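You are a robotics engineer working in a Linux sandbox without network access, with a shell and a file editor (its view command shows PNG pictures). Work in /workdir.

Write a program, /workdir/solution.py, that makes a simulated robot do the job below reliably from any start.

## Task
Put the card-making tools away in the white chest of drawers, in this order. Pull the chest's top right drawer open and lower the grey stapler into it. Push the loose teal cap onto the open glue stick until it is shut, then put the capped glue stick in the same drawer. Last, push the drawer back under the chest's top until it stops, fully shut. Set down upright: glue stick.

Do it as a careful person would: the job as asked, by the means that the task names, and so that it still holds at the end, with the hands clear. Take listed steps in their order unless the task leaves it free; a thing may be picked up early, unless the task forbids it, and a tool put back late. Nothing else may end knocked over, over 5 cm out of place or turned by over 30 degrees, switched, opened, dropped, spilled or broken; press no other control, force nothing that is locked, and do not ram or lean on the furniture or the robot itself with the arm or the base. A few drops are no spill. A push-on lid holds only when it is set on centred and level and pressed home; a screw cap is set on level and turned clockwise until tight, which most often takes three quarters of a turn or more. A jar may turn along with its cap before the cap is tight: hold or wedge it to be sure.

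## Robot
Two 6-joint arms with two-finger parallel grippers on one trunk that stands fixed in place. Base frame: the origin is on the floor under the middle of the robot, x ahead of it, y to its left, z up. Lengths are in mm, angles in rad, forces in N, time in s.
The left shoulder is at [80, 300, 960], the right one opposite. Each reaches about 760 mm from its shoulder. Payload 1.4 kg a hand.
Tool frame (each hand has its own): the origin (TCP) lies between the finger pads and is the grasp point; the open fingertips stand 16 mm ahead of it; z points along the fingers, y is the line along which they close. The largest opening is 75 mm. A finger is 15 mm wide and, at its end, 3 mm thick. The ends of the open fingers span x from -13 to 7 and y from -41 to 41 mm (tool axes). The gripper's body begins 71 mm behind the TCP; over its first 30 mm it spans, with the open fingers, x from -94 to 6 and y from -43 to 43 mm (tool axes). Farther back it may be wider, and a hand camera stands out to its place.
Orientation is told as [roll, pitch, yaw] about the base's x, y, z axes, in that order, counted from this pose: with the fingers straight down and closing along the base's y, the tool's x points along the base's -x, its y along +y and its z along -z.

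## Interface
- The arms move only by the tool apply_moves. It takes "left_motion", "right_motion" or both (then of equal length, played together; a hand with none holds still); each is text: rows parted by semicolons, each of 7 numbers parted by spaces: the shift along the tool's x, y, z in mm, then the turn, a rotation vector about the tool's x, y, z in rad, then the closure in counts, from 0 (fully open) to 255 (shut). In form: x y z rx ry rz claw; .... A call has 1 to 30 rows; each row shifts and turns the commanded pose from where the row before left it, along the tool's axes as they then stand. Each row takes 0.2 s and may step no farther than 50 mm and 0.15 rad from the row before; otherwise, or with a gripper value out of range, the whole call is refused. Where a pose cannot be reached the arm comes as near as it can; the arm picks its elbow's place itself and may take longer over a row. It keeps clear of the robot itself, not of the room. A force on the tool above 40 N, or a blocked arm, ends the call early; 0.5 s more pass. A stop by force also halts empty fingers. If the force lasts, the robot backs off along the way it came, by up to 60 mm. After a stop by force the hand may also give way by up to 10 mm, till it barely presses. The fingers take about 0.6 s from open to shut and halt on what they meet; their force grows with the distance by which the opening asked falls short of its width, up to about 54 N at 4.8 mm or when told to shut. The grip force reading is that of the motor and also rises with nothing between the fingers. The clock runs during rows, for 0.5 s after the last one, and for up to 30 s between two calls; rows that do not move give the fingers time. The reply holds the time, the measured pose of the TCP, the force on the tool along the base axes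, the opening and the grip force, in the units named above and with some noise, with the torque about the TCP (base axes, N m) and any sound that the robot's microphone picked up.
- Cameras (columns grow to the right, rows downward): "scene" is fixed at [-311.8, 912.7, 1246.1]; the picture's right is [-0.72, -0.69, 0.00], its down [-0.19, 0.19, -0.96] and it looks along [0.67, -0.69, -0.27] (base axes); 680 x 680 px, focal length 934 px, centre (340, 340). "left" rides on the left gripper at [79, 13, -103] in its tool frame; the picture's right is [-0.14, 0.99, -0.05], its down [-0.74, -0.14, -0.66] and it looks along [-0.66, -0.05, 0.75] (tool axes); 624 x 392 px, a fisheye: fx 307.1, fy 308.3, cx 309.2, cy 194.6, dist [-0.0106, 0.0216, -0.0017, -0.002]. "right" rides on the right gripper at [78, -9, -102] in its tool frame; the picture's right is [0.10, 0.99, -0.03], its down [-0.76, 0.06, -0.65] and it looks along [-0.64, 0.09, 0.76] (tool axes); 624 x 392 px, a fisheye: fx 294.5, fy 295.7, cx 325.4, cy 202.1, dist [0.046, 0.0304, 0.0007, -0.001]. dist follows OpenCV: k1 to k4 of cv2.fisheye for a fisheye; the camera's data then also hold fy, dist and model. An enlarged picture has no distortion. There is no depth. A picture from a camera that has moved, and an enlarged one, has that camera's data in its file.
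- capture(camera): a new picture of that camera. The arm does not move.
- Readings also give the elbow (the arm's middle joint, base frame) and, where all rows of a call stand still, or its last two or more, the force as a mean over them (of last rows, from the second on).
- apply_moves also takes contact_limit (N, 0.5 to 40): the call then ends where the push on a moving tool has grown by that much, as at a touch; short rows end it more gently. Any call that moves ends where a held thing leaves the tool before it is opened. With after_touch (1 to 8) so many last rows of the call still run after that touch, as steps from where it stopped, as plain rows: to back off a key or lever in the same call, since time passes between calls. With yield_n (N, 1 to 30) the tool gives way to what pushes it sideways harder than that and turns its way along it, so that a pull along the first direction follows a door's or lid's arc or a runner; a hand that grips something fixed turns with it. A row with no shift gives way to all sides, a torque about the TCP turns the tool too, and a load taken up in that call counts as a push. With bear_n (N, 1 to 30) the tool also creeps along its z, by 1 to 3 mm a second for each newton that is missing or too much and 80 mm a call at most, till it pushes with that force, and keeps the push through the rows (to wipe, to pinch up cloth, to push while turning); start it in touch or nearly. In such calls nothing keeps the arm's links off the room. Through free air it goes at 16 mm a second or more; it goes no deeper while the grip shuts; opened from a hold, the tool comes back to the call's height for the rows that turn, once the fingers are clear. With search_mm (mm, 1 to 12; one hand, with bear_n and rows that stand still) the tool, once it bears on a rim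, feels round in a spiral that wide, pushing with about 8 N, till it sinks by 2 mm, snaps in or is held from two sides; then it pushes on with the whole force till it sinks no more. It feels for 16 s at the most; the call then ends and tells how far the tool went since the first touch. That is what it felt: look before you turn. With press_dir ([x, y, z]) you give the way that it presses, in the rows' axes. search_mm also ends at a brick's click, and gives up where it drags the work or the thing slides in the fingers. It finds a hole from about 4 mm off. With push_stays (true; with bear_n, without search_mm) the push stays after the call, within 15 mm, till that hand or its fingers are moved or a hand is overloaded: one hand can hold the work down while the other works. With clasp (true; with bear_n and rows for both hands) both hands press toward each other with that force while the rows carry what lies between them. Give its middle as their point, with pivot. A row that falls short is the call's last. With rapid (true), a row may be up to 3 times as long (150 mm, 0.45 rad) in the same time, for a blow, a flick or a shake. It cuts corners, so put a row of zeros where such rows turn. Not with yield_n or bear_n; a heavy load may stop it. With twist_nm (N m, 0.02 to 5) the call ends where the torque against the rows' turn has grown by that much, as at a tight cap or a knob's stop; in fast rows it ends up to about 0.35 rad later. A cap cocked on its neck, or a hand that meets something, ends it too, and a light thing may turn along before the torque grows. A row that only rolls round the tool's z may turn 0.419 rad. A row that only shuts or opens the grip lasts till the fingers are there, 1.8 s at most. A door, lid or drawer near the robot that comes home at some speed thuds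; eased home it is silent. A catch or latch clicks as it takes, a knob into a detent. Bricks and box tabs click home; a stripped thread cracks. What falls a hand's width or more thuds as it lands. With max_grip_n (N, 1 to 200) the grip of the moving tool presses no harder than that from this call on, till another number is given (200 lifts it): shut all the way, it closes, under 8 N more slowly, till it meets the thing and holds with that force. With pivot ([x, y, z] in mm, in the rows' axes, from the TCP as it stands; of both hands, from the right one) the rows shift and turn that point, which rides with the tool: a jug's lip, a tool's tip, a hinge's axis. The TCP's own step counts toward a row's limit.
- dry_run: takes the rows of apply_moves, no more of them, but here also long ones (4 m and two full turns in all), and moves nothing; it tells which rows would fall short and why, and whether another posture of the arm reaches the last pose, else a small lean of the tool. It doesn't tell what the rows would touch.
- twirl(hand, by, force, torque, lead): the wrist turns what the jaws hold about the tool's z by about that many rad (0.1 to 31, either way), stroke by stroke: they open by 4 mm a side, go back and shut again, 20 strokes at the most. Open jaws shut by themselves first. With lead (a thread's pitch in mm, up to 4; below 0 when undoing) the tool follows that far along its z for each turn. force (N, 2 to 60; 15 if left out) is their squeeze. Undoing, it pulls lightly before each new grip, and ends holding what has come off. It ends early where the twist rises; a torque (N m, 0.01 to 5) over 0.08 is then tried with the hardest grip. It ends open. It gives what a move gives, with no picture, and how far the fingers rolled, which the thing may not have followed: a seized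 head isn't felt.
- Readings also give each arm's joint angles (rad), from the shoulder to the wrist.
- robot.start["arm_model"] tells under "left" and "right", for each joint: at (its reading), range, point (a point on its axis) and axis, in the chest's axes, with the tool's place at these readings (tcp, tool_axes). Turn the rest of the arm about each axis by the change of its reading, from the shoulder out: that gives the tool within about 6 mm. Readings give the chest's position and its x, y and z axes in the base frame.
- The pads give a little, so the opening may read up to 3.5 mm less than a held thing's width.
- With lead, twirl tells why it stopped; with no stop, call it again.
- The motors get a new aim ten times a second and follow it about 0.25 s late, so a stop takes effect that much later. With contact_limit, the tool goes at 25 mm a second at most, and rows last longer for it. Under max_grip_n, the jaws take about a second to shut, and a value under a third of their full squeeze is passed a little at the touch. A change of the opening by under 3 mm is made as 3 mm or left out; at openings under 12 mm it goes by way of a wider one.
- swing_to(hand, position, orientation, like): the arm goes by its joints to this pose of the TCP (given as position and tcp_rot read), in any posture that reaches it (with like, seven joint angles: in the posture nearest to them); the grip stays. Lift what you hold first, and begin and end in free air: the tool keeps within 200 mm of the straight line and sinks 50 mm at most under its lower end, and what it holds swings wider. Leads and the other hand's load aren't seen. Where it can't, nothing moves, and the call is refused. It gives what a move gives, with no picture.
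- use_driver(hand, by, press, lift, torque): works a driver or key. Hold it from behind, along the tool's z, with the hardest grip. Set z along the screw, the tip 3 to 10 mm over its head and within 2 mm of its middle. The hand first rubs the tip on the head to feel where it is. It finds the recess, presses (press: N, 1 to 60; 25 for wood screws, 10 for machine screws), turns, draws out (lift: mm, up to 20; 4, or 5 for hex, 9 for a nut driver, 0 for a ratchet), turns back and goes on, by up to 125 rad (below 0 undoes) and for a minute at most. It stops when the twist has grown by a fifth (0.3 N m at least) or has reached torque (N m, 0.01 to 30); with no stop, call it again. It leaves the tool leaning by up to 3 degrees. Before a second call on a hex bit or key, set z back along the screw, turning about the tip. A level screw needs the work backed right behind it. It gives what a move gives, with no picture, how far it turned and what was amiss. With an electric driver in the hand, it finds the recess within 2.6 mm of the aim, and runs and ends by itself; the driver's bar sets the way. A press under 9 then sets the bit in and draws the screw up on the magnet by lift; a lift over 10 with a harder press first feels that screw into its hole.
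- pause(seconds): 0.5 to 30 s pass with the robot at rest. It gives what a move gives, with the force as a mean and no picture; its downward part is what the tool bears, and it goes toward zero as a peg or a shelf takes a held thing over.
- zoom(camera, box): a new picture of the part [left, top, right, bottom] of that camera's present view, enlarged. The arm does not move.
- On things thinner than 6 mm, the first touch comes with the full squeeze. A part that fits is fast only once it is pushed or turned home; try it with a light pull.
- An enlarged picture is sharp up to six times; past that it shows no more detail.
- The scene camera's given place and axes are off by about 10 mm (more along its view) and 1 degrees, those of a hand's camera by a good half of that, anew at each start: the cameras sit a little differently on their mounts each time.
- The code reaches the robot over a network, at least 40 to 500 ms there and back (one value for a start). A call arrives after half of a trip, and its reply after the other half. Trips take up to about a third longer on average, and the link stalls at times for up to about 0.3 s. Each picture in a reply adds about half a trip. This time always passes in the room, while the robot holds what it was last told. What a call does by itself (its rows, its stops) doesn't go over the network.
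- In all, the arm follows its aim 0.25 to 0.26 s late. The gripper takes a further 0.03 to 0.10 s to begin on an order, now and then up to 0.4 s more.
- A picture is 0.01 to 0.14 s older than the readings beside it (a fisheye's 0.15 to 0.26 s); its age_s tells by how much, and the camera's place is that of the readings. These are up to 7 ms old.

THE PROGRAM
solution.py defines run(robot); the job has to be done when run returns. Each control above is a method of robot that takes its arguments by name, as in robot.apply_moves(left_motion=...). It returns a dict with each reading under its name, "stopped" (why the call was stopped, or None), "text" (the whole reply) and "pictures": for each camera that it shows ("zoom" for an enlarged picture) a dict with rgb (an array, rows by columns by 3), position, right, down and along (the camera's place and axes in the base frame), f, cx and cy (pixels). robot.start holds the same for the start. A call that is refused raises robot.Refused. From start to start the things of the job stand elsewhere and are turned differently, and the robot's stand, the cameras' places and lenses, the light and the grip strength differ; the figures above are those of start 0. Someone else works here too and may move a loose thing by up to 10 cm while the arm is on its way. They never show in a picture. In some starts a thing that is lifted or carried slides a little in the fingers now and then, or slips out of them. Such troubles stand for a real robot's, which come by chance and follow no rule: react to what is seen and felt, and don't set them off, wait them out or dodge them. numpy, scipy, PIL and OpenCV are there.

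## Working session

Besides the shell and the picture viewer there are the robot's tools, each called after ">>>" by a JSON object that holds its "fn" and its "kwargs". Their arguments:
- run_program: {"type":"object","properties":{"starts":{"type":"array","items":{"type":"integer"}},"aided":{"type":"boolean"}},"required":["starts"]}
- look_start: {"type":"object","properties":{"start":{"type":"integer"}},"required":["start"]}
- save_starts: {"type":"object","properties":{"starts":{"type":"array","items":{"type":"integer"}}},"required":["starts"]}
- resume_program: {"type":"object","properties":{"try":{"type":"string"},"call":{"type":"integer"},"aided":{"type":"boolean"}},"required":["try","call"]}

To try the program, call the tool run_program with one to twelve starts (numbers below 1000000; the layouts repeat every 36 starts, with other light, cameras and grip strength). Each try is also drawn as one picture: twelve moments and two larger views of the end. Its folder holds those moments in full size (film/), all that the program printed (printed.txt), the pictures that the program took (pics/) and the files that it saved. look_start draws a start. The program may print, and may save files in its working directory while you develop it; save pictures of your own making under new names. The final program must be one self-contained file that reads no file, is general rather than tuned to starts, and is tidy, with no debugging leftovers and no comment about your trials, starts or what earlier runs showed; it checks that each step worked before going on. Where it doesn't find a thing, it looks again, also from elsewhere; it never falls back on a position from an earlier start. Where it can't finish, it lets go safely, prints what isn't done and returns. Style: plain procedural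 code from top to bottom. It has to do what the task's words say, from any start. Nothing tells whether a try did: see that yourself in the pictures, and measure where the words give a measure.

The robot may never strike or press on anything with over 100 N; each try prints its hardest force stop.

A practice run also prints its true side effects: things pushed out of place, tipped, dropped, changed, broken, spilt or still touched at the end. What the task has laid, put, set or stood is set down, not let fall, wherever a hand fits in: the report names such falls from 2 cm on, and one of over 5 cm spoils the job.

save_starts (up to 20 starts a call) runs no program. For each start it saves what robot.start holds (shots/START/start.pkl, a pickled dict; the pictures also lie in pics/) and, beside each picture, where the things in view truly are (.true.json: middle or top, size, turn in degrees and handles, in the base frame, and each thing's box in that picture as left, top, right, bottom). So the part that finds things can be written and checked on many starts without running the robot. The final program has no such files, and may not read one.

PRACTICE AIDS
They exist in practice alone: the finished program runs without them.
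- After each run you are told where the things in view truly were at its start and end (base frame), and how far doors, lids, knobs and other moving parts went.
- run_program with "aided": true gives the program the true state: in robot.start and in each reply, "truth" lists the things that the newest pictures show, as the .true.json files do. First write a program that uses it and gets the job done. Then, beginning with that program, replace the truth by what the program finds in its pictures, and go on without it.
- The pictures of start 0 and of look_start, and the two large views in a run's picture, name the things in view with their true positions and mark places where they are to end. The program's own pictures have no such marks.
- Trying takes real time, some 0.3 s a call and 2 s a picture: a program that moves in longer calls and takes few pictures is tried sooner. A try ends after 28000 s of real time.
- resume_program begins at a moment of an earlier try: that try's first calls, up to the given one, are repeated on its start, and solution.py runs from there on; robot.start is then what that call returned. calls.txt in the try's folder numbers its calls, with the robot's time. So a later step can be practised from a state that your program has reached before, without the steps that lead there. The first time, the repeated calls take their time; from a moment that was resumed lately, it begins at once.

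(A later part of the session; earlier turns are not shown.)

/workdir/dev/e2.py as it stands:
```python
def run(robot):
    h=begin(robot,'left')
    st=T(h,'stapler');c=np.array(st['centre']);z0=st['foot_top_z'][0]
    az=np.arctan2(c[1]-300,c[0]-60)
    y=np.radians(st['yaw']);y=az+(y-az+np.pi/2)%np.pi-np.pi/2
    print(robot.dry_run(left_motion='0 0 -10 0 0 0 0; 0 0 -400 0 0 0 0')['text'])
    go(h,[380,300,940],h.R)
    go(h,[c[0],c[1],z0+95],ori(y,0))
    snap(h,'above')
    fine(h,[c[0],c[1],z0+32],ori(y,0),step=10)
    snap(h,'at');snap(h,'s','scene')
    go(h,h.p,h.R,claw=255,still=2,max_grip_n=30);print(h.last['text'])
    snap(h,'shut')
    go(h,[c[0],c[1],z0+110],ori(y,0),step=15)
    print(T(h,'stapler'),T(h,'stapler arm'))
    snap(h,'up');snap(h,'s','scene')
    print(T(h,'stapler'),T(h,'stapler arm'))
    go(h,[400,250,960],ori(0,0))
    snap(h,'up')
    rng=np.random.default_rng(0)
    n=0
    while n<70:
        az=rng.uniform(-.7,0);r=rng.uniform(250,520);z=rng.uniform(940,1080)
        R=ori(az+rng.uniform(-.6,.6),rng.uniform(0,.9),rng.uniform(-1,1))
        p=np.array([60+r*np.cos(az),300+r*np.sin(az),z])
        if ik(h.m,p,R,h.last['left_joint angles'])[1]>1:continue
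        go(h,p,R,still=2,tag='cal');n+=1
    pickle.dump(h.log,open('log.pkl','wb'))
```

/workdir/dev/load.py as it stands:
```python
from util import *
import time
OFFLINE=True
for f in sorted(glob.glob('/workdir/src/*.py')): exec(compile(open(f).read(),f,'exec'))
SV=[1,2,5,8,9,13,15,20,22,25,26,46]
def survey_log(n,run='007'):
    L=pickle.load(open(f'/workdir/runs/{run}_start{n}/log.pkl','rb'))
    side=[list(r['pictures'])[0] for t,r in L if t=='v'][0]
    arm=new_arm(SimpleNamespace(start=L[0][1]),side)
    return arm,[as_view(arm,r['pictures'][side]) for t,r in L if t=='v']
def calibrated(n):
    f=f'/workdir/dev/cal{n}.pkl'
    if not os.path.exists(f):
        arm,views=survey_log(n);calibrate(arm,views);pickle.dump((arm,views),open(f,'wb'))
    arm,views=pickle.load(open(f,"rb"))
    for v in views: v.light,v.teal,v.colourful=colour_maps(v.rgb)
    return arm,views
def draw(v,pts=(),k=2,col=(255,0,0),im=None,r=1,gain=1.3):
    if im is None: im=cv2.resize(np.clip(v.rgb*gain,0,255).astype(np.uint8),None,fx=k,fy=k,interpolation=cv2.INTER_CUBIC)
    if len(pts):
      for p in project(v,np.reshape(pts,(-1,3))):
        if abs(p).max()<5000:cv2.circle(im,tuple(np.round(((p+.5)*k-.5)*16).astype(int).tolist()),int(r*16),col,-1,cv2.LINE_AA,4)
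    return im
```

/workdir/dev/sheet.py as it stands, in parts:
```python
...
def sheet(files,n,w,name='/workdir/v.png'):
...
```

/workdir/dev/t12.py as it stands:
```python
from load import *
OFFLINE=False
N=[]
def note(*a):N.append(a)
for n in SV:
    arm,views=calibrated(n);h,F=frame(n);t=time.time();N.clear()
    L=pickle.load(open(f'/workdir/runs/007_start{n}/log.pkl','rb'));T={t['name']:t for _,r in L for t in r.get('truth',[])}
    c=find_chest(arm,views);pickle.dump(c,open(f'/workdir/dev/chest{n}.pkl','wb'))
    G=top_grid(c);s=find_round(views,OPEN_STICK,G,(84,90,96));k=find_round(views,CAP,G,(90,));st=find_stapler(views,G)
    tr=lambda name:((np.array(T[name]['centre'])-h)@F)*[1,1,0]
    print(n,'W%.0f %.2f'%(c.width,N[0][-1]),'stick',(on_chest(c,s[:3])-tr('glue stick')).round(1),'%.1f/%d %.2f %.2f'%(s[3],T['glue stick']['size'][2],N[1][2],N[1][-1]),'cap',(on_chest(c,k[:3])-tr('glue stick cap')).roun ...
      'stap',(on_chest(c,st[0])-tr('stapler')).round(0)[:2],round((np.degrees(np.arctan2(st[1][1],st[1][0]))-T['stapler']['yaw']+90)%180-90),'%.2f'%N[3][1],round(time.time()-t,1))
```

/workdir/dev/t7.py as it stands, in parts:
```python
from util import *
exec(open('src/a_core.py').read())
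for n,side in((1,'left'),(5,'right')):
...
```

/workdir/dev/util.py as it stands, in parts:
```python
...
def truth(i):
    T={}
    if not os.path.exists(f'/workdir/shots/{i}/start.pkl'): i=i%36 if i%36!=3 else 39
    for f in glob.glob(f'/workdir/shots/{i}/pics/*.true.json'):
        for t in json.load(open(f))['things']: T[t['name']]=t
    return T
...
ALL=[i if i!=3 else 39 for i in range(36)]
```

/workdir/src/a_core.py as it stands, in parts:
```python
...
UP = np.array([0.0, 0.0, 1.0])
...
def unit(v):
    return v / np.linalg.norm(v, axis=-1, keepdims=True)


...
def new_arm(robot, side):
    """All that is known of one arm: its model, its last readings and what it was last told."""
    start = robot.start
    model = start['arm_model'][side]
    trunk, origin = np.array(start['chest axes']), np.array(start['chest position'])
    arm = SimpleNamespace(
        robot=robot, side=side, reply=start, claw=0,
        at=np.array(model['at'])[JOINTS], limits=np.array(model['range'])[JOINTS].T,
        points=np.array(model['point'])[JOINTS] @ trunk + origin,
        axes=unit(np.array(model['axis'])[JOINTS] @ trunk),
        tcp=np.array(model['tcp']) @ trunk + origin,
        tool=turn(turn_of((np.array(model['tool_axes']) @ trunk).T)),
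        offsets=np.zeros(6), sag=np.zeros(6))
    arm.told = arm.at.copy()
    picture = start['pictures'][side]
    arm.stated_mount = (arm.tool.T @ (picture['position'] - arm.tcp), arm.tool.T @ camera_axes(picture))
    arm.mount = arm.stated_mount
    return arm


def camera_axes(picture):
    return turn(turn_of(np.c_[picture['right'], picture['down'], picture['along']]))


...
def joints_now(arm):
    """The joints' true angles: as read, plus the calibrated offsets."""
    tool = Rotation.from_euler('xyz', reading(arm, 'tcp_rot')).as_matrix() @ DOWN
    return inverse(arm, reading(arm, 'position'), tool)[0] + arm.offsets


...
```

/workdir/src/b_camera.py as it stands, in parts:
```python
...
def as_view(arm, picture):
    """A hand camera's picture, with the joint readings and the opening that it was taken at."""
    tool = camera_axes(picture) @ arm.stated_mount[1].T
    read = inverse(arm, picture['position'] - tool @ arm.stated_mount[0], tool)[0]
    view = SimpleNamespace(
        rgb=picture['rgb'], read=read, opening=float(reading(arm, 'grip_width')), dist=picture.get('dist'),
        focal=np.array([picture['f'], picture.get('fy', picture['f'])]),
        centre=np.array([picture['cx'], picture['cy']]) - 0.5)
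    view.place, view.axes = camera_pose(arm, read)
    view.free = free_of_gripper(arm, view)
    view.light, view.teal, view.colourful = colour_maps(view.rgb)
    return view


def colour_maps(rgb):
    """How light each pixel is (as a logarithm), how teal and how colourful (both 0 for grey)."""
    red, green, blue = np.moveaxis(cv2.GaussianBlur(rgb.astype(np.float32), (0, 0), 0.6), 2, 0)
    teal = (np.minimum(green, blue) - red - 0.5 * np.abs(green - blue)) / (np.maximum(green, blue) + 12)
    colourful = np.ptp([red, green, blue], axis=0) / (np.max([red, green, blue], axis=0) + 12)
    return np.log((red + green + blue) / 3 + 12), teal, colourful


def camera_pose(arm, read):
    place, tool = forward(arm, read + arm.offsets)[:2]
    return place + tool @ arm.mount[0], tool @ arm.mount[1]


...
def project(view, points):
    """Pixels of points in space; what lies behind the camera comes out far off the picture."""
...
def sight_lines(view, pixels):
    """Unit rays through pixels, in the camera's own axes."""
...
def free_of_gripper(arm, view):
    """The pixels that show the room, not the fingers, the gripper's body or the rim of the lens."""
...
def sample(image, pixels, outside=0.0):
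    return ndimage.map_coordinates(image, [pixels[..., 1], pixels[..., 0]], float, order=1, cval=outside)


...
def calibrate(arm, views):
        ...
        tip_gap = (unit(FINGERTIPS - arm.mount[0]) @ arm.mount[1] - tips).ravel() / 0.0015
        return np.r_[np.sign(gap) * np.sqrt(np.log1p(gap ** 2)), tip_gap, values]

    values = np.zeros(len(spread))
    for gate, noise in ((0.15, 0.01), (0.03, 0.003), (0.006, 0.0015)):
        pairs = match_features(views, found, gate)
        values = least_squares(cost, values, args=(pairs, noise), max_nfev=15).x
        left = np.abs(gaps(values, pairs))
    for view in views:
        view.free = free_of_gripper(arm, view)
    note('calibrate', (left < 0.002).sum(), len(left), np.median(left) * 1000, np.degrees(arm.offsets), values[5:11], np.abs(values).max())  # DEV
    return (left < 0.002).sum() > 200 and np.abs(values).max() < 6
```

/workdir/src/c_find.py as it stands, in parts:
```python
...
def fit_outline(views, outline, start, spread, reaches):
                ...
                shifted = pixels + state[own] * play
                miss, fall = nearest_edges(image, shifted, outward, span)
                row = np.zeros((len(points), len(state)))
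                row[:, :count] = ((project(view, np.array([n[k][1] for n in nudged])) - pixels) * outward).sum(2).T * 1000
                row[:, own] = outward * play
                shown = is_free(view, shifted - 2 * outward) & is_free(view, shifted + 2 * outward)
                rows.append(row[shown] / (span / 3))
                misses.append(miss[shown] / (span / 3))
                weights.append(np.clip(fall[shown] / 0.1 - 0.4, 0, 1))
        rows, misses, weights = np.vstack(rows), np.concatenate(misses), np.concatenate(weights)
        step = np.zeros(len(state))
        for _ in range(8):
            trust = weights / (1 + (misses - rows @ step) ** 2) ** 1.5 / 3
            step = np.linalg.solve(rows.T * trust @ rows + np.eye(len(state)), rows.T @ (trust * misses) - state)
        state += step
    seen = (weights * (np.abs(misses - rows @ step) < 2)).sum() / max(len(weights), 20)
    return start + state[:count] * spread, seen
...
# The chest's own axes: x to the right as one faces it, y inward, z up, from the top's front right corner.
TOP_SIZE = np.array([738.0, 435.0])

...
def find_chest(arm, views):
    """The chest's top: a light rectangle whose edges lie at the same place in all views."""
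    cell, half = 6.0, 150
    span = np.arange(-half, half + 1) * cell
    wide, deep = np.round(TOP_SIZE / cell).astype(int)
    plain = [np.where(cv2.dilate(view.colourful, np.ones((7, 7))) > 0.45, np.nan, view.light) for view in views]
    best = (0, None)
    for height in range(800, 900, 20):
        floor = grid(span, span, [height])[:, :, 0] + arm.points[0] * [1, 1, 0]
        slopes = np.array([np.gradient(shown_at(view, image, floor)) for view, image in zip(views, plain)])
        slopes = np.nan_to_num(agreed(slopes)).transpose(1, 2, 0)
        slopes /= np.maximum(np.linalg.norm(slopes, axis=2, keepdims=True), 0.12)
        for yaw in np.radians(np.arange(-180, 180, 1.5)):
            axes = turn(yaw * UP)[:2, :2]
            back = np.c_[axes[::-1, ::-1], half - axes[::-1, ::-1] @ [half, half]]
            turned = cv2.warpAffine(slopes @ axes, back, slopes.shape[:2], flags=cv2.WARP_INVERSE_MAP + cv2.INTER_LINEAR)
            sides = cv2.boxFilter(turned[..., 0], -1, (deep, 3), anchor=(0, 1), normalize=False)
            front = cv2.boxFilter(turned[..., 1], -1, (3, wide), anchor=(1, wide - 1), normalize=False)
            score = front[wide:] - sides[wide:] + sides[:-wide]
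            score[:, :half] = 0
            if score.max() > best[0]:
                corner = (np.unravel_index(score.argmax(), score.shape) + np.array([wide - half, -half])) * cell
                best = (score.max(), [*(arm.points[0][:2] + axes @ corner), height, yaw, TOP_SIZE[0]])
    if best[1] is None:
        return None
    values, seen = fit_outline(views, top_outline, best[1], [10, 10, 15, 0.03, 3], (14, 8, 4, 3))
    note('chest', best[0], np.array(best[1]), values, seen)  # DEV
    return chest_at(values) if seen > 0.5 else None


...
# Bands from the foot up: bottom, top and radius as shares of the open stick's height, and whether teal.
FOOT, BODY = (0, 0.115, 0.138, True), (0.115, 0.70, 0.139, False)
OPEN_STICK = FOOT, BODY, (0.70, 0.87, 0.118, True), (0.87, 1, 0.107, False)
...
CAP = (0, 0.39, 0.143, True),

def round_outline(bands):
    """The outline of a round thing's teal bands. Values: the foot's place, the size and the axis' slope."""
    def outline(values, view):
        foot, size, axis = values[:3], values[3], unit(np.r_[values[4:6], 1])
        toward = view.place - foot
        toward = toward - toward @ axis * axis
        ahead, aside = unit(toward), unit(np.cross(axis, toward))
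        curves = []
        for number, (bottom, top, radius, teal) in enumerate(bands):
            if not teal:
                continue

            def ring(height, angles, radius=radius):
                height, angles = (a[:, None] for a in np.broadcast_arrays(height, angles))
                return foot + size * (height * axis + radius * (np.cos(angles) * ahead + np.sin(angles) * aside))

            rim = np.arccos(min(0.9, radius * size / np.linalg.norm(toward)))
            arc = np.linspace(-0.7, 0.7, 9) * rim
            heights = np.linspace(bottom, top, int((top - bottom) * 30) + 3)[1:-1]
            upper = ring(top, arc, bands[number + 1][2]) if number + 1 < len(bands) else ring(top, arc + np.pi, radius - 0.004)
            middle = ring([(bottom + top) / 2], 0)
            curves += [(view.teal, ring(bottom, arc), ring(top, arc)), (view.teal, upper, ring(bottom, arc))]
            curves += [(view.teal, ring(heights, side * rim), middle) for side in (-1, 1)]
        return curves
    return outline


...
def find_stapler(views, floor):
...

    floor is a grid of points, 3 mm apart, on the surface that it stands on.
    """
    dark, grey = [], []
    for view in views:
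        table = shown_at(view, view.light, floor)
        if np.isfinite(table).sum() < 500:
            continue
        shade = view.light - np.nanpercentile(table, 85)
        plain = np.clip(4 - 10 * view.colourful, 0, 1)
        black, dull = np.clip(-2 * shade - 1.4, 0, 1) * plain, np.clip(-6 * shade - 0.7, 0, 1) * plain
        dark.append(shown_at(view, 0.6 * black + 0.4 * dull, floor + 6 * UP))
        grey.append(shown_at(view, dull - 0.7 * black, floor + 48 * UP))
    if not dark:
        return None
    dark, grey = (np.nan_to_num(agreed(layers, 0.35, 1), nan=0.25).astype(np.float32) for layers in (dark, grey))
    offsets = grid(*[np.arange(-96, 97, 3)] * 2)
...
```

```bash
cd /workdir/dev && sed -i 's/^def note(\*a):N.append(a)/import load;load.note=lambda *a:N.append(a)/' t12.py && python t12.py
```

```text
1 W739 0.93 stick [-184.9  -26.6    8.2] 91.8/97 0.26 0.72 cap [-186.2  -26.7    7.9] 91.8 0.35 0.99 stap [-185.  -30.] -1 1.12 3.6
2 W737 0.98 stick [-187.6  -26.9    4.3] 79.3/85 0.24 0.78 cap [-187.6  -26.4    3.2] 80.2 0.26 1.00 stap [-188.  -29.] -3 1.14 3.6
5 W739 0.94 stick [-198.5  -21.2    0.1] 80.4/87 0.29 0.77 cap [-197.5  -23.2    0.9] 75.3 0.20 1.00 stap [-196.  -31.] 0 1.24 3.6
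8 W736 0.94 stick [-184.7  -27.6    8.4] 87.8/92 0.23 0.80 cap [-185.2  -28.6    7.8] 87.5 0.30 0.94 stap [-186.  -27.] -1 1.19 3.6
9 W739 0.99 stick [-189.4  -24.9    4.1] 80.1/86 0.26 0.84 cap [-188.7  -26.     4.3] 77.7 0.19 1.00 stap [-188.  -31.] 2 1.21 3.7Traceback (most recent call last):
  File "/workdir/dev/t12.py", line 11, in <module>
    print(n,'W%.0f %.2f'%(c.width,N[0][-1]),'stick',(on_chest(c,s[:3])-tr('glue stick')).round(1),'%.1f/%d %.2f %.2f'%(s[3],T['glue stick']['size'][2],N[1][2],N[1][-1]),'cap',(on_chest(c,k[:3])-tr('glue stick cap')).round(1),'%.1f %.2f %.2f'%(k[3],N[2][2],N[2][-1]),
                                                                ~^^^^
TypeError: 'NoneType' object is not subscriptable
```

```bash
cd /workdir && python - <<'E'
s=open('src/b_camera.py').read()
a=s.index("def colour_maps");b=s.index("def camera_pose")
s=s[:a]+'''def add_colour_maps(view, white):
    """How light each pixel is (1 for white), how teal and how colourful (both 0 for grey)."""
    rgb = cv2.GaussianBlur(view.rgb / white, (0, 0), 0.6).astype(np.float32)
    red, green, blue = np.moveaxis(rgb, 2, 0)
    view.light = rgb.mean(2)
    view.colourful = np.ptp(rgb, axis=2) / (rgb.max(2) + 0.1)
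    around = cv2.blur(rgb.max(2), (2 * int(view.focal[0] / 25) + 1,) * 2) + 0.05
    view.teal = (np.minimum(green, blue) - red - 0.5 * np.abs(green - blue)) / around


def white_of(pictures):
    """The colour that white has in a camera's pictures: that of their lightest parts."""
    pixels = np.reshape(pictures, (-1, 3))[::7]
    light = pixels.min(1)
    return np.median(pixels[light >= np.percentile(light, 90)], axis=0)


'''+s[b:]
s=s.replace("    view.light, view.teal, view.colourful = colour_maps(view.rgb)\n","    add_colour_maps(view, arm.white)\n")
s=s.replace("""    for view in views:
        view.free = free_of_gripper(arm, view)
""","""    arm.white = white_of([view.rgb for view in views])
    for view in views:
        view.free = free_of_gripper(arm, view)
        add_colour_maps(view, arm.white)
""")
open('src/b_camera.py','w').write(s)
s=open('src/a_core.py').read()
s=s.replace("offsets=np.zeros(6), sag=np.zeros(6))","offsets=np.zeros(6), sag=np.zeros(6), white=np.full(3, 180.0))")
open('src/a_core.py','w').write(s)
s=open('dev/load.py').read()
s=s.replace("    for v in views: v.light,v.teal,v.colourful=colour_maps(v.rgb)\n","    arm.white=white_of([v.rgb for v in views])\n    for v in views: add_colour_maps(v,arm.white)\n")
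open('dev/load.py','w').write(s)
s=open('src/c_find.py').read()
s=s.replace("shade = view.light - np.nanpercentile(table, 85)","shade = np.log((view.light + 0.07) / (np.nanpercentile(table, 85) + 0.07))")
s=s.replace("keepdims=True), 0.12)","keepdims=True), 0.08)").replace("fall[shown] / 0.1 - 0.4","fall[shown] / 0.06 - 0.4")
open('src/c_find.py','w').write(s)
s=open('dev/t12.py').read()
s=s.replace("    tr=lambda","    if s is None or k is None: print(n,N);continue\n    pickle.dump((s,k,st),open(f'/workdir/dev/things{n}.pkl','wb'))\n    tr=lambda")
open('dev/t12.py','w').write(s)
E
cd dev && python t12.py; cat > t14.py <<'E'
from load import *
ims=[]
for n in (1,8,20):
    arm,views=calibrated(n);s,k,st=pickle.load(open(f'/workdir/dev/things{n}.pkl','rb'))
    for v in [views[i] for i in (0,2,3,4,5,7)]:
        P=np.vstack([c[1] for c in round_outline(OPEN_STICK)(s,v)+round_outline(CAP)(k,v)])
        im=draw(v,P,k=4,r=.8);c=(project(v,s[:3]+45*UP)*4).astype(int)
        ims.append(cv2.getRectSubPix(im,(300,360),tuple(c.tolist())))
sheet(ims,6,300)
E
python t14.py
```

```text
1 W738 0.93 stick [-184.5  -27.2    8.9] 92.7/97 0.15 0.75 cap [-186.   -27.2    8.3] 92.9 0.23 1.00 stap [-184.  -30.] -1 1.11 3.6
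2 W736 0.98 stick [-187.4  -27.2    4.5] 80.5/85 0.15 0.78 cap [-187.4  -26.7    3.3] 81.5 0.19 1.00 stap [-187.  -29.] -3 1.14 3.5
5 W738 0.95 stick [-198.4  -21.9   -0.1] 83.4/87 0.14 0.76 cap [-197.3  -24.1    0.7] 78.6 0.14 0.99 stap [-195.  -31.] 0 1.24 3.5
8 W732 0.97 stick [-180.4  -26.8    6. ] 88.6/92 0.13 0.82 cap [-181.   -27.8    4.9] 89.4 0.20 0.96 stap [-185.  -27.] -2 1.20 3.5
9 W738 0.99 stick [-188.5  -26.1    4.9] 80.9/86 0.14 0.79 cap [-188.4  -25.9    4.6] 77.2 0.15 1.00 stap [-187.  -31.] 2 1.21 3.5
13 [('chest', np.float64(476.22129247835704), array([730.26, -60.64, 800.  ,  -0.89, 738.  ]), array([722.57, -56.08, 805.37,  -0.9 , 733.57]), np.float64(0.5317777278298016)), ('stapler', np.float32(1.0031807), array([550.9 , 295.98, 805.37]), array([0.61, 0.79, 0.  ]))]
15 W739 0.99 stick [-197.7  -21.6    1.1] 84.7/89 0.14 0.77 cap [-198.2  -20.8    0.8] 79.5 0.17 1.00 stap [-196.  -29.] 1 1.04 3.4
20 W738 0.96 stick [-196.9  -23.7    0.4] 88.6/94 0.14 0.81 cap [-198.   -23.2    0.4] 85.2 0.20 1.00 stap [-195.  -26.] 5 1.09 3.4
22 [('chest', np.float64(409.2858401029667), array([670.94,  20.09, 820.  ,  -0.79, 738.  ]), array([660.27,  30.27, 831.18,  -0.78, 740.08]), np.float64(0.9350326293144239)), ('round', 4, np.float64(0.157902936086466), array([441.59, 484.81, 836.69,  80.75,   0.  ,  -0.  ]), np.float64(0.752688669259197)), ('stapler', np.float32(0.9971716), array([368.74, 395.37, 831.18]), array([ 0.94, -0.35,  0.  ]))]
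25 W736 0.92 stick [-178.7  -30.6    8. ] 79.5/84 0.15 0.83 cap [-179.1  -30.9    7.9] 78.8 0.18 1.00 stap [-179.  -28.] -3 1.12 3.4
26 [('chest', np.float64(432.98914709174244), array([  86.97, -931.87,  820.  ,   -2.43,  738.  ]), array([  88.25, -917.82,  823.23,   -2.47,  735.23]), np.float64(0.5111715150907759)), ('stapler', np.float32(0.7719146), array([ 309.37, -800.53,  823.23]), array([-0.58, -0.81,  0.  ]))]
46 W733 0.94 stick [-181.3  -28.8    8.6] 78.6/83 0.16 0.74 cap [-181.4  -28.3    9.1] 77.4 0.22 1.00 stap [-184.  -30.] -2 1.17 3.4
```

View /workdir/v.png

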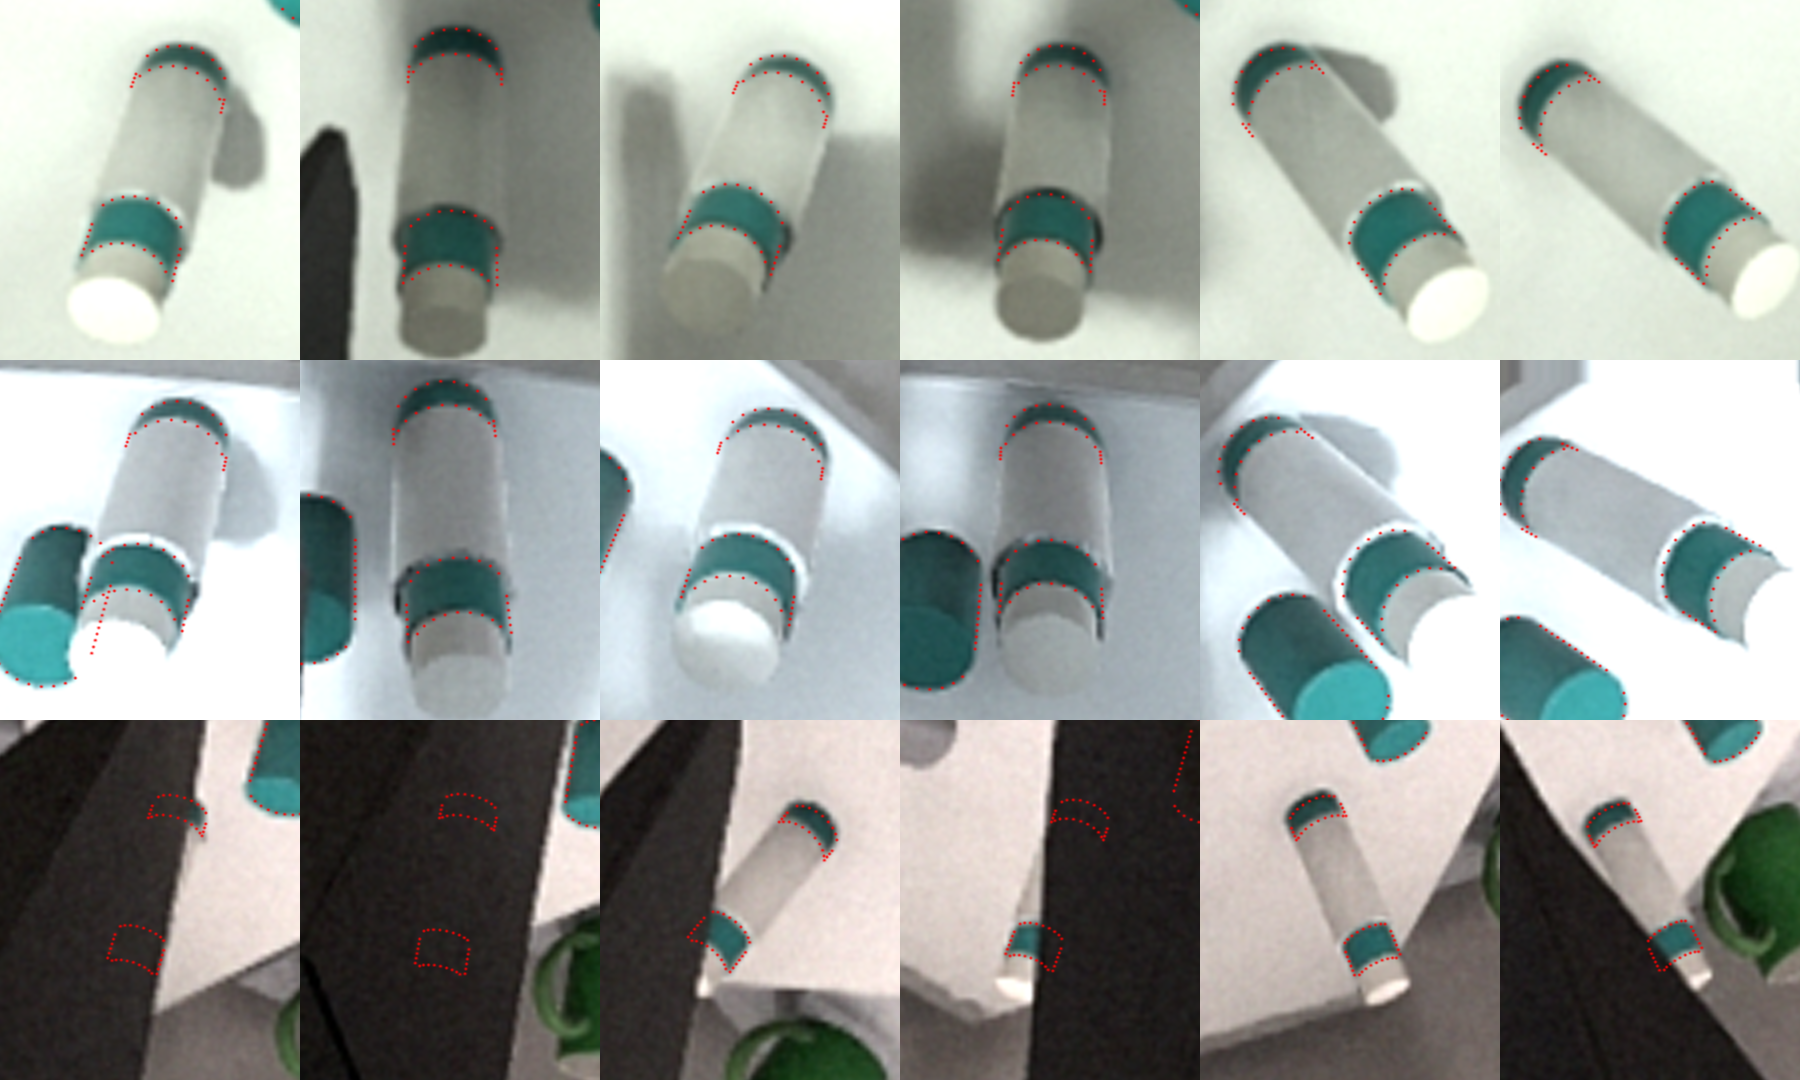

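```bash
cd /workdir/dev && cat > t15.py <<'E'
from load import *
from scipy.signal import find_peaks
for nm in ('007','008'):
    j=json.load(open(f'/workdir/runs/005_start1/pics/{nm}_zoom.json'));rgb=cv2.imread(f'/workdir/runs/005_start1/pics/{nm}_zoom.png')[...,::-1].astype(float)
    if nm=='007':print(j)
    v=SimpleNamespace(place=np.array(j['position']),axes=camera_axes(j),dist=None,focal=np.array([j['f']]*2),centre=np.array([j['cx'],j['cy']])-.5,rgb=rgb)
    T=truth(1)
    for name,px,zz,R in ((('glue stick',(170,75),97,13.5),('glue stick cap',(469,434),38,14)) if nm=='007' else (('glue stick',(453,218),97,13.5),)):
        g=np.array(T[name]['centre']);g[2]=T[name]['foot_top_z'][0]+zz
        top=v.place+sight_lines(v,px)@v.axes.T*np.linalg.norm(g-v.place);foot=top-zz*UP
        ah=unit((v.place-foot)*[1,1,0]);sd=np.cross(UP,ah)
        def edges(P,s):
            c=np.stack([sample(rgb[...,k],project(v,P)) for k in range(3)],-1);g=np.linalg.norm(ndimage.gaussian_filter1d(c,3,axis=0,order=1),axis=1)
            i,_=find_peaks(g,height=1.2,distance=8);return s[i].round(2)
        print(name,T[name]['size'],'elev',np.degrees(np.arcsin(unit(v.place-top)[2])))
        z=np.arange(-6,zz+12,.05)
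        for r in (R,11.4,10.5,-10.5,-R):print(' r',r,edges(foot+r*ah+z[:,None]*UP,z))
        s=np.arange(-18,18,.05)
        for h in ((6,20,55,74,90) if zz>50 else (15,30)):print(' h',h,edges(foot+h*UP+s[:,None]*sd,s))
for i in ALL:
    T=truth(i)
    if 'glue stick cap' in T:print(T['glue stick']['size'][::2]+T['glue stick cap']['size'][::2]+T['stapler']['size'][:1],end=' ')
E
python t15.py
```

```text
{'position': [-241.4, 1000.1, 1139.5], 'right': [-0.7238, -0.69, 0.0], 'down': [-0.1102, 0.1156, -0.9872], 'along': [0.6811, -0.7145, -0.1597], 'f': 3970.1, 'cx': 552.5, 'cy': -425.0, 'age_s': 0.097}
glue stick [27.0, 27.0, 97.0] elev 16.298874075118633
 r 13.5 [ -3.15   3.9    4.4    5.    14.65  69.65  70.15  70.55  85.75  86.55  97.75 103.95 104.35 108.5 ]
 r 11.4 [ -4.05   3.     3.5    4.1   13.8   68.9   69.45  69.85  85.1   85.9   97.1  103.35 103.75 107.9  108.65]
 r 10.5 [ -4.45   2.6    3.15   3.75  13.4   68.6   69.15  69.55  84.8   85.6   96.85 102.7  103.1  103.5  107.65 108.3  108.75]
 r -10.5 [ -5.75  -5.2    4.8   61.55  62.1   62.5   78.25  79.05  90.2   90.6   96.65  97.05  97.45 101.75 102.4  102.85 103.65 104.05 108.8 ]
 r -13.5 [  3.55  60.55  61.1   61.5   77.3   78.1   89.3   89.7   95.8   96.2  100.9  101.6  102.   102.8  103.2  108.1 ]
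 h 6 [-13.    12.7   14.15]
 h 20 [-13.05  14.05]
 h 55 [-13.4  -13.    13.45  13.9 ]
 h 74 [-11.35 -10.95  11.65]
 h 90 [-10.3    9.25   9.95  10.4 ]
glue stick cap [28.0, 28.0, 38.0] elev 21.40077270673392
 r 14 [-3.4  -2.7  -2.05  3.85  5.7   6.55  8.45 38.   38.6  39.   49.1 ]
 r 11.4 [-4.6  -3.9  -3.25  2.7   4.5   5.4   7.3  36.95 37.55 37.95 48.1 ]
 r 10.5 [-5.05 -4.3  -3.7  -3.3   2.3   4.1   5.    6.9  36.6  37.2  37.6  47.75]
 r -10.5 [-5.3  -4.35 -2.45 28.2  28.8  29.2  39.7 ]
 r -14 [-5.75 -4.   26.8  27.4  27.8  38.35]
 h 15 [-14.15  14.05]
 h 30 [-14.25  13.9 ]
glue stick [27.0, 27.0, 97.0] elev 16.303670734462443
 r 13.5 [ -2.05   4.     4.5    5.1   14.3   14.75  15.45  69.35  70.15  70.65  85.4   85.8   86.55  87.05  97.35  97.8  103.55 104.   104.5  108.6 ]
 r 11.4 [ -2.95   3.1    3.6    4.25  13.4   13.85  14.6   68.65  69.45  69.9   84.75  85.15  85.9   86.4   96.75  97.15 102.95 103.4  103.9  108.   108.6 ]
 r 10.5 [ -3.35   2.7    3.25   3.85  13.05  13.5   14.25  68.35  69.15  69.6   84.45  84.85  85.65  86.1   96.45  96.9   97.3  102.7  103.15 103.6  107.75 108.3  108.75]
 r -10.5 [ -5.7   -5.1    4.4    4.85   5.6   61.3   62.1   62.6   78.25  79.05  79.55  90.2   90.65  91.05  96.6   97.1   97.6  101.8  102.45 102.9  103.75 104.2 ]
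 r -13.5 [  3.15   3.65   4.4   60.3   61.1   61.6   76.95  77.35  78.15  78.65  89.35  89.75  90.2   95.75  96.25  96.7  100.95 101.6  102.05 102.9  103.35]
 h 6 [-12.9  12.4  14.2]
 h 20 [-13.    12.3   13.35  14.1 ]
 h 55 [-13.3  -12.9   13.55  14.    14.6 ]
 h 74 [-11.35 -10.85  11.25  11.65]
 h 90 [-10.2  10.   10.5]
[26.0, 93.0, 27.0, 36.0, 150.0] [27.0, 97.0, 28.0, 38.0, 150.0] [24.0, 85.0, 24.0, 33.0, 150.0] [24.0, 85.0, 24.0, 33.0, 150.0] [23.0, 84.0, 24.0, 33.0, 150.0] [24.0, 87.0, 25.0, 34.0, 150.0] [26.0, 92.0, 26.0, 36.0, 150.0] [26.0, 93.0, 27.0, 36.0, 150.0] [26.0, 92.0, 27.0, 36.0, 150.0] [24.0, 86.0, 25.0, 33.0, 150.0] [23.0, 83.0, 24.0, 32.0, 150.0] [27.0, 96.0, 27.0, 37.0, 150.0] [26.0, 94.0, 27.0, 37.0, 150.0] [26.0, 92.0, 26.0, 36.0, 150.0] [26.0, 94.0, 27.0, 37.0, 150.0] [27.0, 95.0, 27.0, 37.0, 150.0] [24.0, 85.0, 24.0, 33.0, 150.0] [24.0, 87.0, 25.0, 34.0, 150.0] [23.0, 84.0, 24.0, 33.0, 150.0] [27.0, 95.0, 27.0, 37.0, 150.0] [24.0, 87.0, 25.0, 34.0, 150.0] [27.0, 97.0, 28.0, 38.0, 150.0] [26.0, 94.0, 27.0, 36.0, 150.0] [25.0, 89.0, 25.0, 35.0, 150.0] [24.0, 87.0, 25.0, 34.0, 150.0] [23.0, 83.0, 24.0, 32.0, 150.0] [24.0, 86.0, 25.0, 33.0, 150.0] [25.0, 91.0, 26.0, 35.0, 150.0] 
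```

```bash
cd /workdir && python - <<'E'
s=open('src/c_find.py').read()
a=s.index("FOOT, BODY =");b=s.index("def round_outline")
s=s[:a]+'''FOOT, BODY = (0, 0.11, 0.138, True), (0.11, 0.706, 0.146, False)
OPEN_STICK = FOOT, BODY, (0.706, 0.876, 0.1225, True), (0.876, 1, 0.112, False)
SHUT_STICK = FOOT, BODY, (0.706, 1.114, 0.15, True)
CAP = (0, 0.408, 0.15, True),


'''+s[b:]
s=s.replace("np.nan, view.light) for view in views]","np.nan, np.log(view.light + 0.07))\n             for view in views]").replace("keepdims=True), 0.08)","keepdims=True), 0.12)")
s=s.replace("curves += [(view.teal, ring(bottom, arc), ring(top, arc)), (view.teal, upper, ring(bottom, arc))]","curves += [(view.tint, ring(bottom, arc), ring(top, arc)), (view.tint, upper, ring(bottom, arc))]").replace("curves += [(view.teal, ring(heights","curves += [(view.tint, ring(heights")
s=s.replace("TOP_SIZE = np.array([738.0, 435.0])","TOP_SIZE = np.array([730.0, 430.0])").replace("[10, 10, 15, 0.03, 3]","[10, 10, 15, 0.03, 8]")
open('src/c_find.py','w').write(s)
s=open('src/b_camera.py').read()
a=s.index("def add_colour_maps");b=s.index("def white_of")
s=s[:a]+'''def add_colour_maps(view, white):
    """How light each pixel is (1 for white), how colourful and how teal (0 for grey).

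    tint is like teal, but mixes evenly across a blurred edge.
    """
    rgb = cv2.GaussianBlur(view.rgb / white, (0, 0), 0.6).astype(np.float32)
    red, green, blue = np.moveaxis(rgb, 2, 0)
    strongest = rgb.max(2) + 0.07
    excess = np.minimum(green, blue) - red - 0.5 * np.abs(green - blue)
    view.light, view.colourful, view.teal = rgb.mean(2), np.ptp(rgb, axis=2) / strongest, excess / strongest
    view.tint = 2 * excess / cv2.blur(strongest, (2 * int(view.focal[0] / 25) + 1,) * 2)


'''+s[b:]
open('src/b_camera.py','w').write(s)
E
cd dev && python t12.py; python - <<'E'
from load import *
L=pickle.load(open('/workdir/runs/007_start1/log.pkl','rb'))
for n in SV:
  L=pickle.load(open(f'/workdir/runs/007_start{n}/log.pkl','rb'))
  side=[list(r['pictures'])[0] for t,r in L if t=='v'][0]
  arm=new_arm(SimpleNamespace(start=L[0][1]),side);prev=None;X=[]
  for t,r in L:
    if t=='go':
        arm.reply=r;q=joints_now(arm)
        if prev is not None:X.append((r['told']-prev,r['told']-q))
        prev=r['told']
  X=np.array(X);D,E=X[:,0],X[:,1]*1000
  print(n,[(round(np.median(E[D[:,j]>.05,j]),1) if (D[:,j]>.05).any() else None,round(np.median(E[D[:,j]<-.05,j]),1),round(np.std(E[D[:,j]<-.05,j]),1)) for j in range(6)].__repr__().replace('np.float64',''))
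E
```

```text
1 W736 0.93 stick [-182.7  -26.7    8.5] 91.9/97 0.31 0.82 cap [-184.1  -27.     7.6] 88.6 0.38 0.99 stap [-185.  -27.] -1 1.13 3.6
2 W735 0.98 stick [-185.9  -26.9    4.2] 79.8/85 0.31 0.83 cap [-186.   -26.6    2.7] 77.8 0.29 1.00 stap [-189.  -26.] -3 1.15 3.5
5 W736 0.95 stick [-197.1  -21.3   -0.4] 82.5/87 0.33 0.89 cap [-196.   -23.7    0.2] 74.9 0.12 1.00 stap [-196.  -25.] 0 1.24 3.6
8 W725 0.97 stick [-174.9  -25.5    4.3] 87.3/92 0.24 0.85 cap [-175.6  -26.6    2.5] 85.2 0.33 0.96 stap [-181.  -27.] -2 1.21 3.5
9 W737 0.99 stick [-187.6  -25.4    4.6] 80.2/86 0.31 0.87 cap [-187.3  -25.6    4.3] 73.7 0.16 1.00 stap [-189.  -31.] 4 1.21 3.7
13 [('chest', np.float64(442.8512133739807), array([726.49, -55.97, 800.  ,  -0.89, 730.  ]), array([688.69, -31.45, 825.01,  -0.9 , 686.96]), np.float64(0.9052180226576815)), ('round', 1, np.float64(0.3866607998231414), array([370.41, 462.68, 833.59,  85.9 ,   0.  ,  -0.  ]), np.float64(0.9596541786743515)), ('stapler', np.float32(1.1119127), array([528.43, 296.92, 825.01]), array([0.58, 0.81, 0.  ]))]
15 W738 0.99 stick [-197.1  -21.7    1.4] 83.9/89 0.34 0.87 cap [-197.7  -20.9    0.8] 75.9 0.16 1.00 stap [-196.  -29.] 1 1.05 3.6
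20 W736 0.96 stick [-195.2  -24.     0.7] 87.4/94 0.35 0.90 cap [-196.8  -22.7   -0.1] 81.3 0.31 1.00 stap [-196.  -26.] 5 1.09 3.6
22 [('chest', np.float64(412.0722530995305), array([670.94,  20.09, 820.  ,  -0.79, 730.  ]), array([662.31,  29.09, 829.84,  -0.78, 730.06]), np.float64(0.8224188496340215)), ('round', 4, np.float64(0.32854297535127996), array([442.03, 485.08, 836.54,  80.43,   0.  ,  -0.  ]), np.float64(0.8307267686781418)), ('stapler', np.float32(0.9903928), array([367.16, 397.63, 829.84]), array([ 0.94, -0.35,  0.  ]))]
25 W732 0.94 stick [-176.   -29.3    6.9] 78.8/84 0.37 0.89 cap [-176.3  -30.     6.7] 75.1 0.13 1.00 stap [-178.  -28.] -3 1.15 3.8
26 W692 0.80 stick [-139.5  -26.     7.1] 90.4/95 0.34 0.94 cap [-139.8  -28.1    7.2] 82.8 0.34 1.00 stap [-139.  -24.] 5 0.84 3.6
46 [('chest', np.float64(435.15837706346474), array([658.11,  49.78, 800.  ,  -0.79, 730.  ]), array([629.88,  66.25, 818.17,  -0.8 , 689.59]), np.float64(0.7684950814245042)), ('round', 4, np.float64(0.26917183900735636), array([344.59, 525.18, 834.42,  78.41,   0.  ,  -0.  ]), np.float64(0.8062966194249589)), ('stapler', np.float32(1.1459714), array([426.33, 428.89, 818.17]), array([ 0.97, -0.24,  0.  ]))]
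1 [((0.6), (-7.7), (0.0)), ((3.9), (-4.6), (3.2)), ((7.1), (-4.5), (4.8)), ((3.2), (-8.1), (2.3)), ((7.2), (-5.4), (1.8)), ((2.4), (-8.1), (2.0))]
2 [((2.2), (-2.9), (0.0)), ((11.0), (-9.8), (3.2)), ((7.8), (-11.7), (4.8)), ((5.8), (-4.0), (2.7)), ((8.2), (-5.4), (2.0)), ((4.7), (-4.2), (2.9))]
5 [((6.3), (0.1), (2.1)), ((6.0), (-5.8), (2.8)), ((4.7), (-7.6), (5.5)), ((7.5), (-4.9), (2.5)), ((7.0), (-4.6), (1.7)), ((6.7), (-1.0), (3.4))]
8 [((1.6), (-2.4), (0.0)), ((4.7), (-6.4), (1.4)), ((6.6), (-8.7), (3.8)), ((3.6), (-3.0), (5.3)), ((7.2), (-7.3), (2.5)), ((1.3), (-5.8), (2.2))]
9 [((2.3), (-2.0), (0.0)), ((7.7), (-11.5), (4.2)), ((9.8), (-7.3), (5.7)), ((4.8), (-4.2), (2.6)), ((4.7), (-3.8), (1.9)), ((4.6), (-3.4), (3.8))]
13 [((3.0), (-1.8), (0.0)), ((6.5), (-5.3), (3.1)), ((4.4), (-10.1), (7.0)), ((7.9), (-4.2), (2.0)), ((4.8), (-8.9), (2.0)), ((4.6), (-2.7), (1.9))]
15 [((0.9), (-1.7), (1.5)), ((7.6), (-8.9), (1.8)), ((6.1), (-8.1), (4.4)), ((2.8), (-0.0), (4.0)), ((5.1), (-5.4), (1.6)), ((7.8), (-6.1), (4.3))]
20 [((3.3), (-2.0), (2.9)), ((7.6), (-5.2), (4.8)), ((7.0), (-10.2), (4.2)), ((9.0), (-6.1), (1.7)), ((5.1), (-7.5), (1.5)), ((6.4), (-4.5), (4.2))]
22 [((-0.9), (-9.5), (0.0)), ((6.9), (-8.4), (6.0)), ((3.6), (-7.8), (8.3)), ((8.7), (-1.5), (4.4)), ((4.5), (-7.7), (1.8)), ((4.2), (-11.1), (2.3))]
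25 [((1.9), (-7.3), (0.0)), ((5.5), (-5.9), (1.8)), ((5.5), (-4.6), (2.1)), ((3.0), (-4.1), (0.4)), ((6.9), (-3.6), (1.5)), ((5.1), (-8.2), (2.6))]
26 [((5.2), (-1.5), (2.5)), ((3.8), (-8.9), (2.1)), ((10.8), (-6.6), (4.3)), ((3.0), (-6.3), (3.8)), ((4.8), (-7.2), (2.0)), ((4.3), (-4.3), (2.5))]
46 [((1.1), (-1.8), (0.0)), ((5.6), (-8.4), (1.3)), ((6.0), (-5.3), (3.1)), ((3.6), (-4.0), (1.2)), ((4.2), (-3.5), (3.6)), ((3.3), (-7.0), (2.2))]
```

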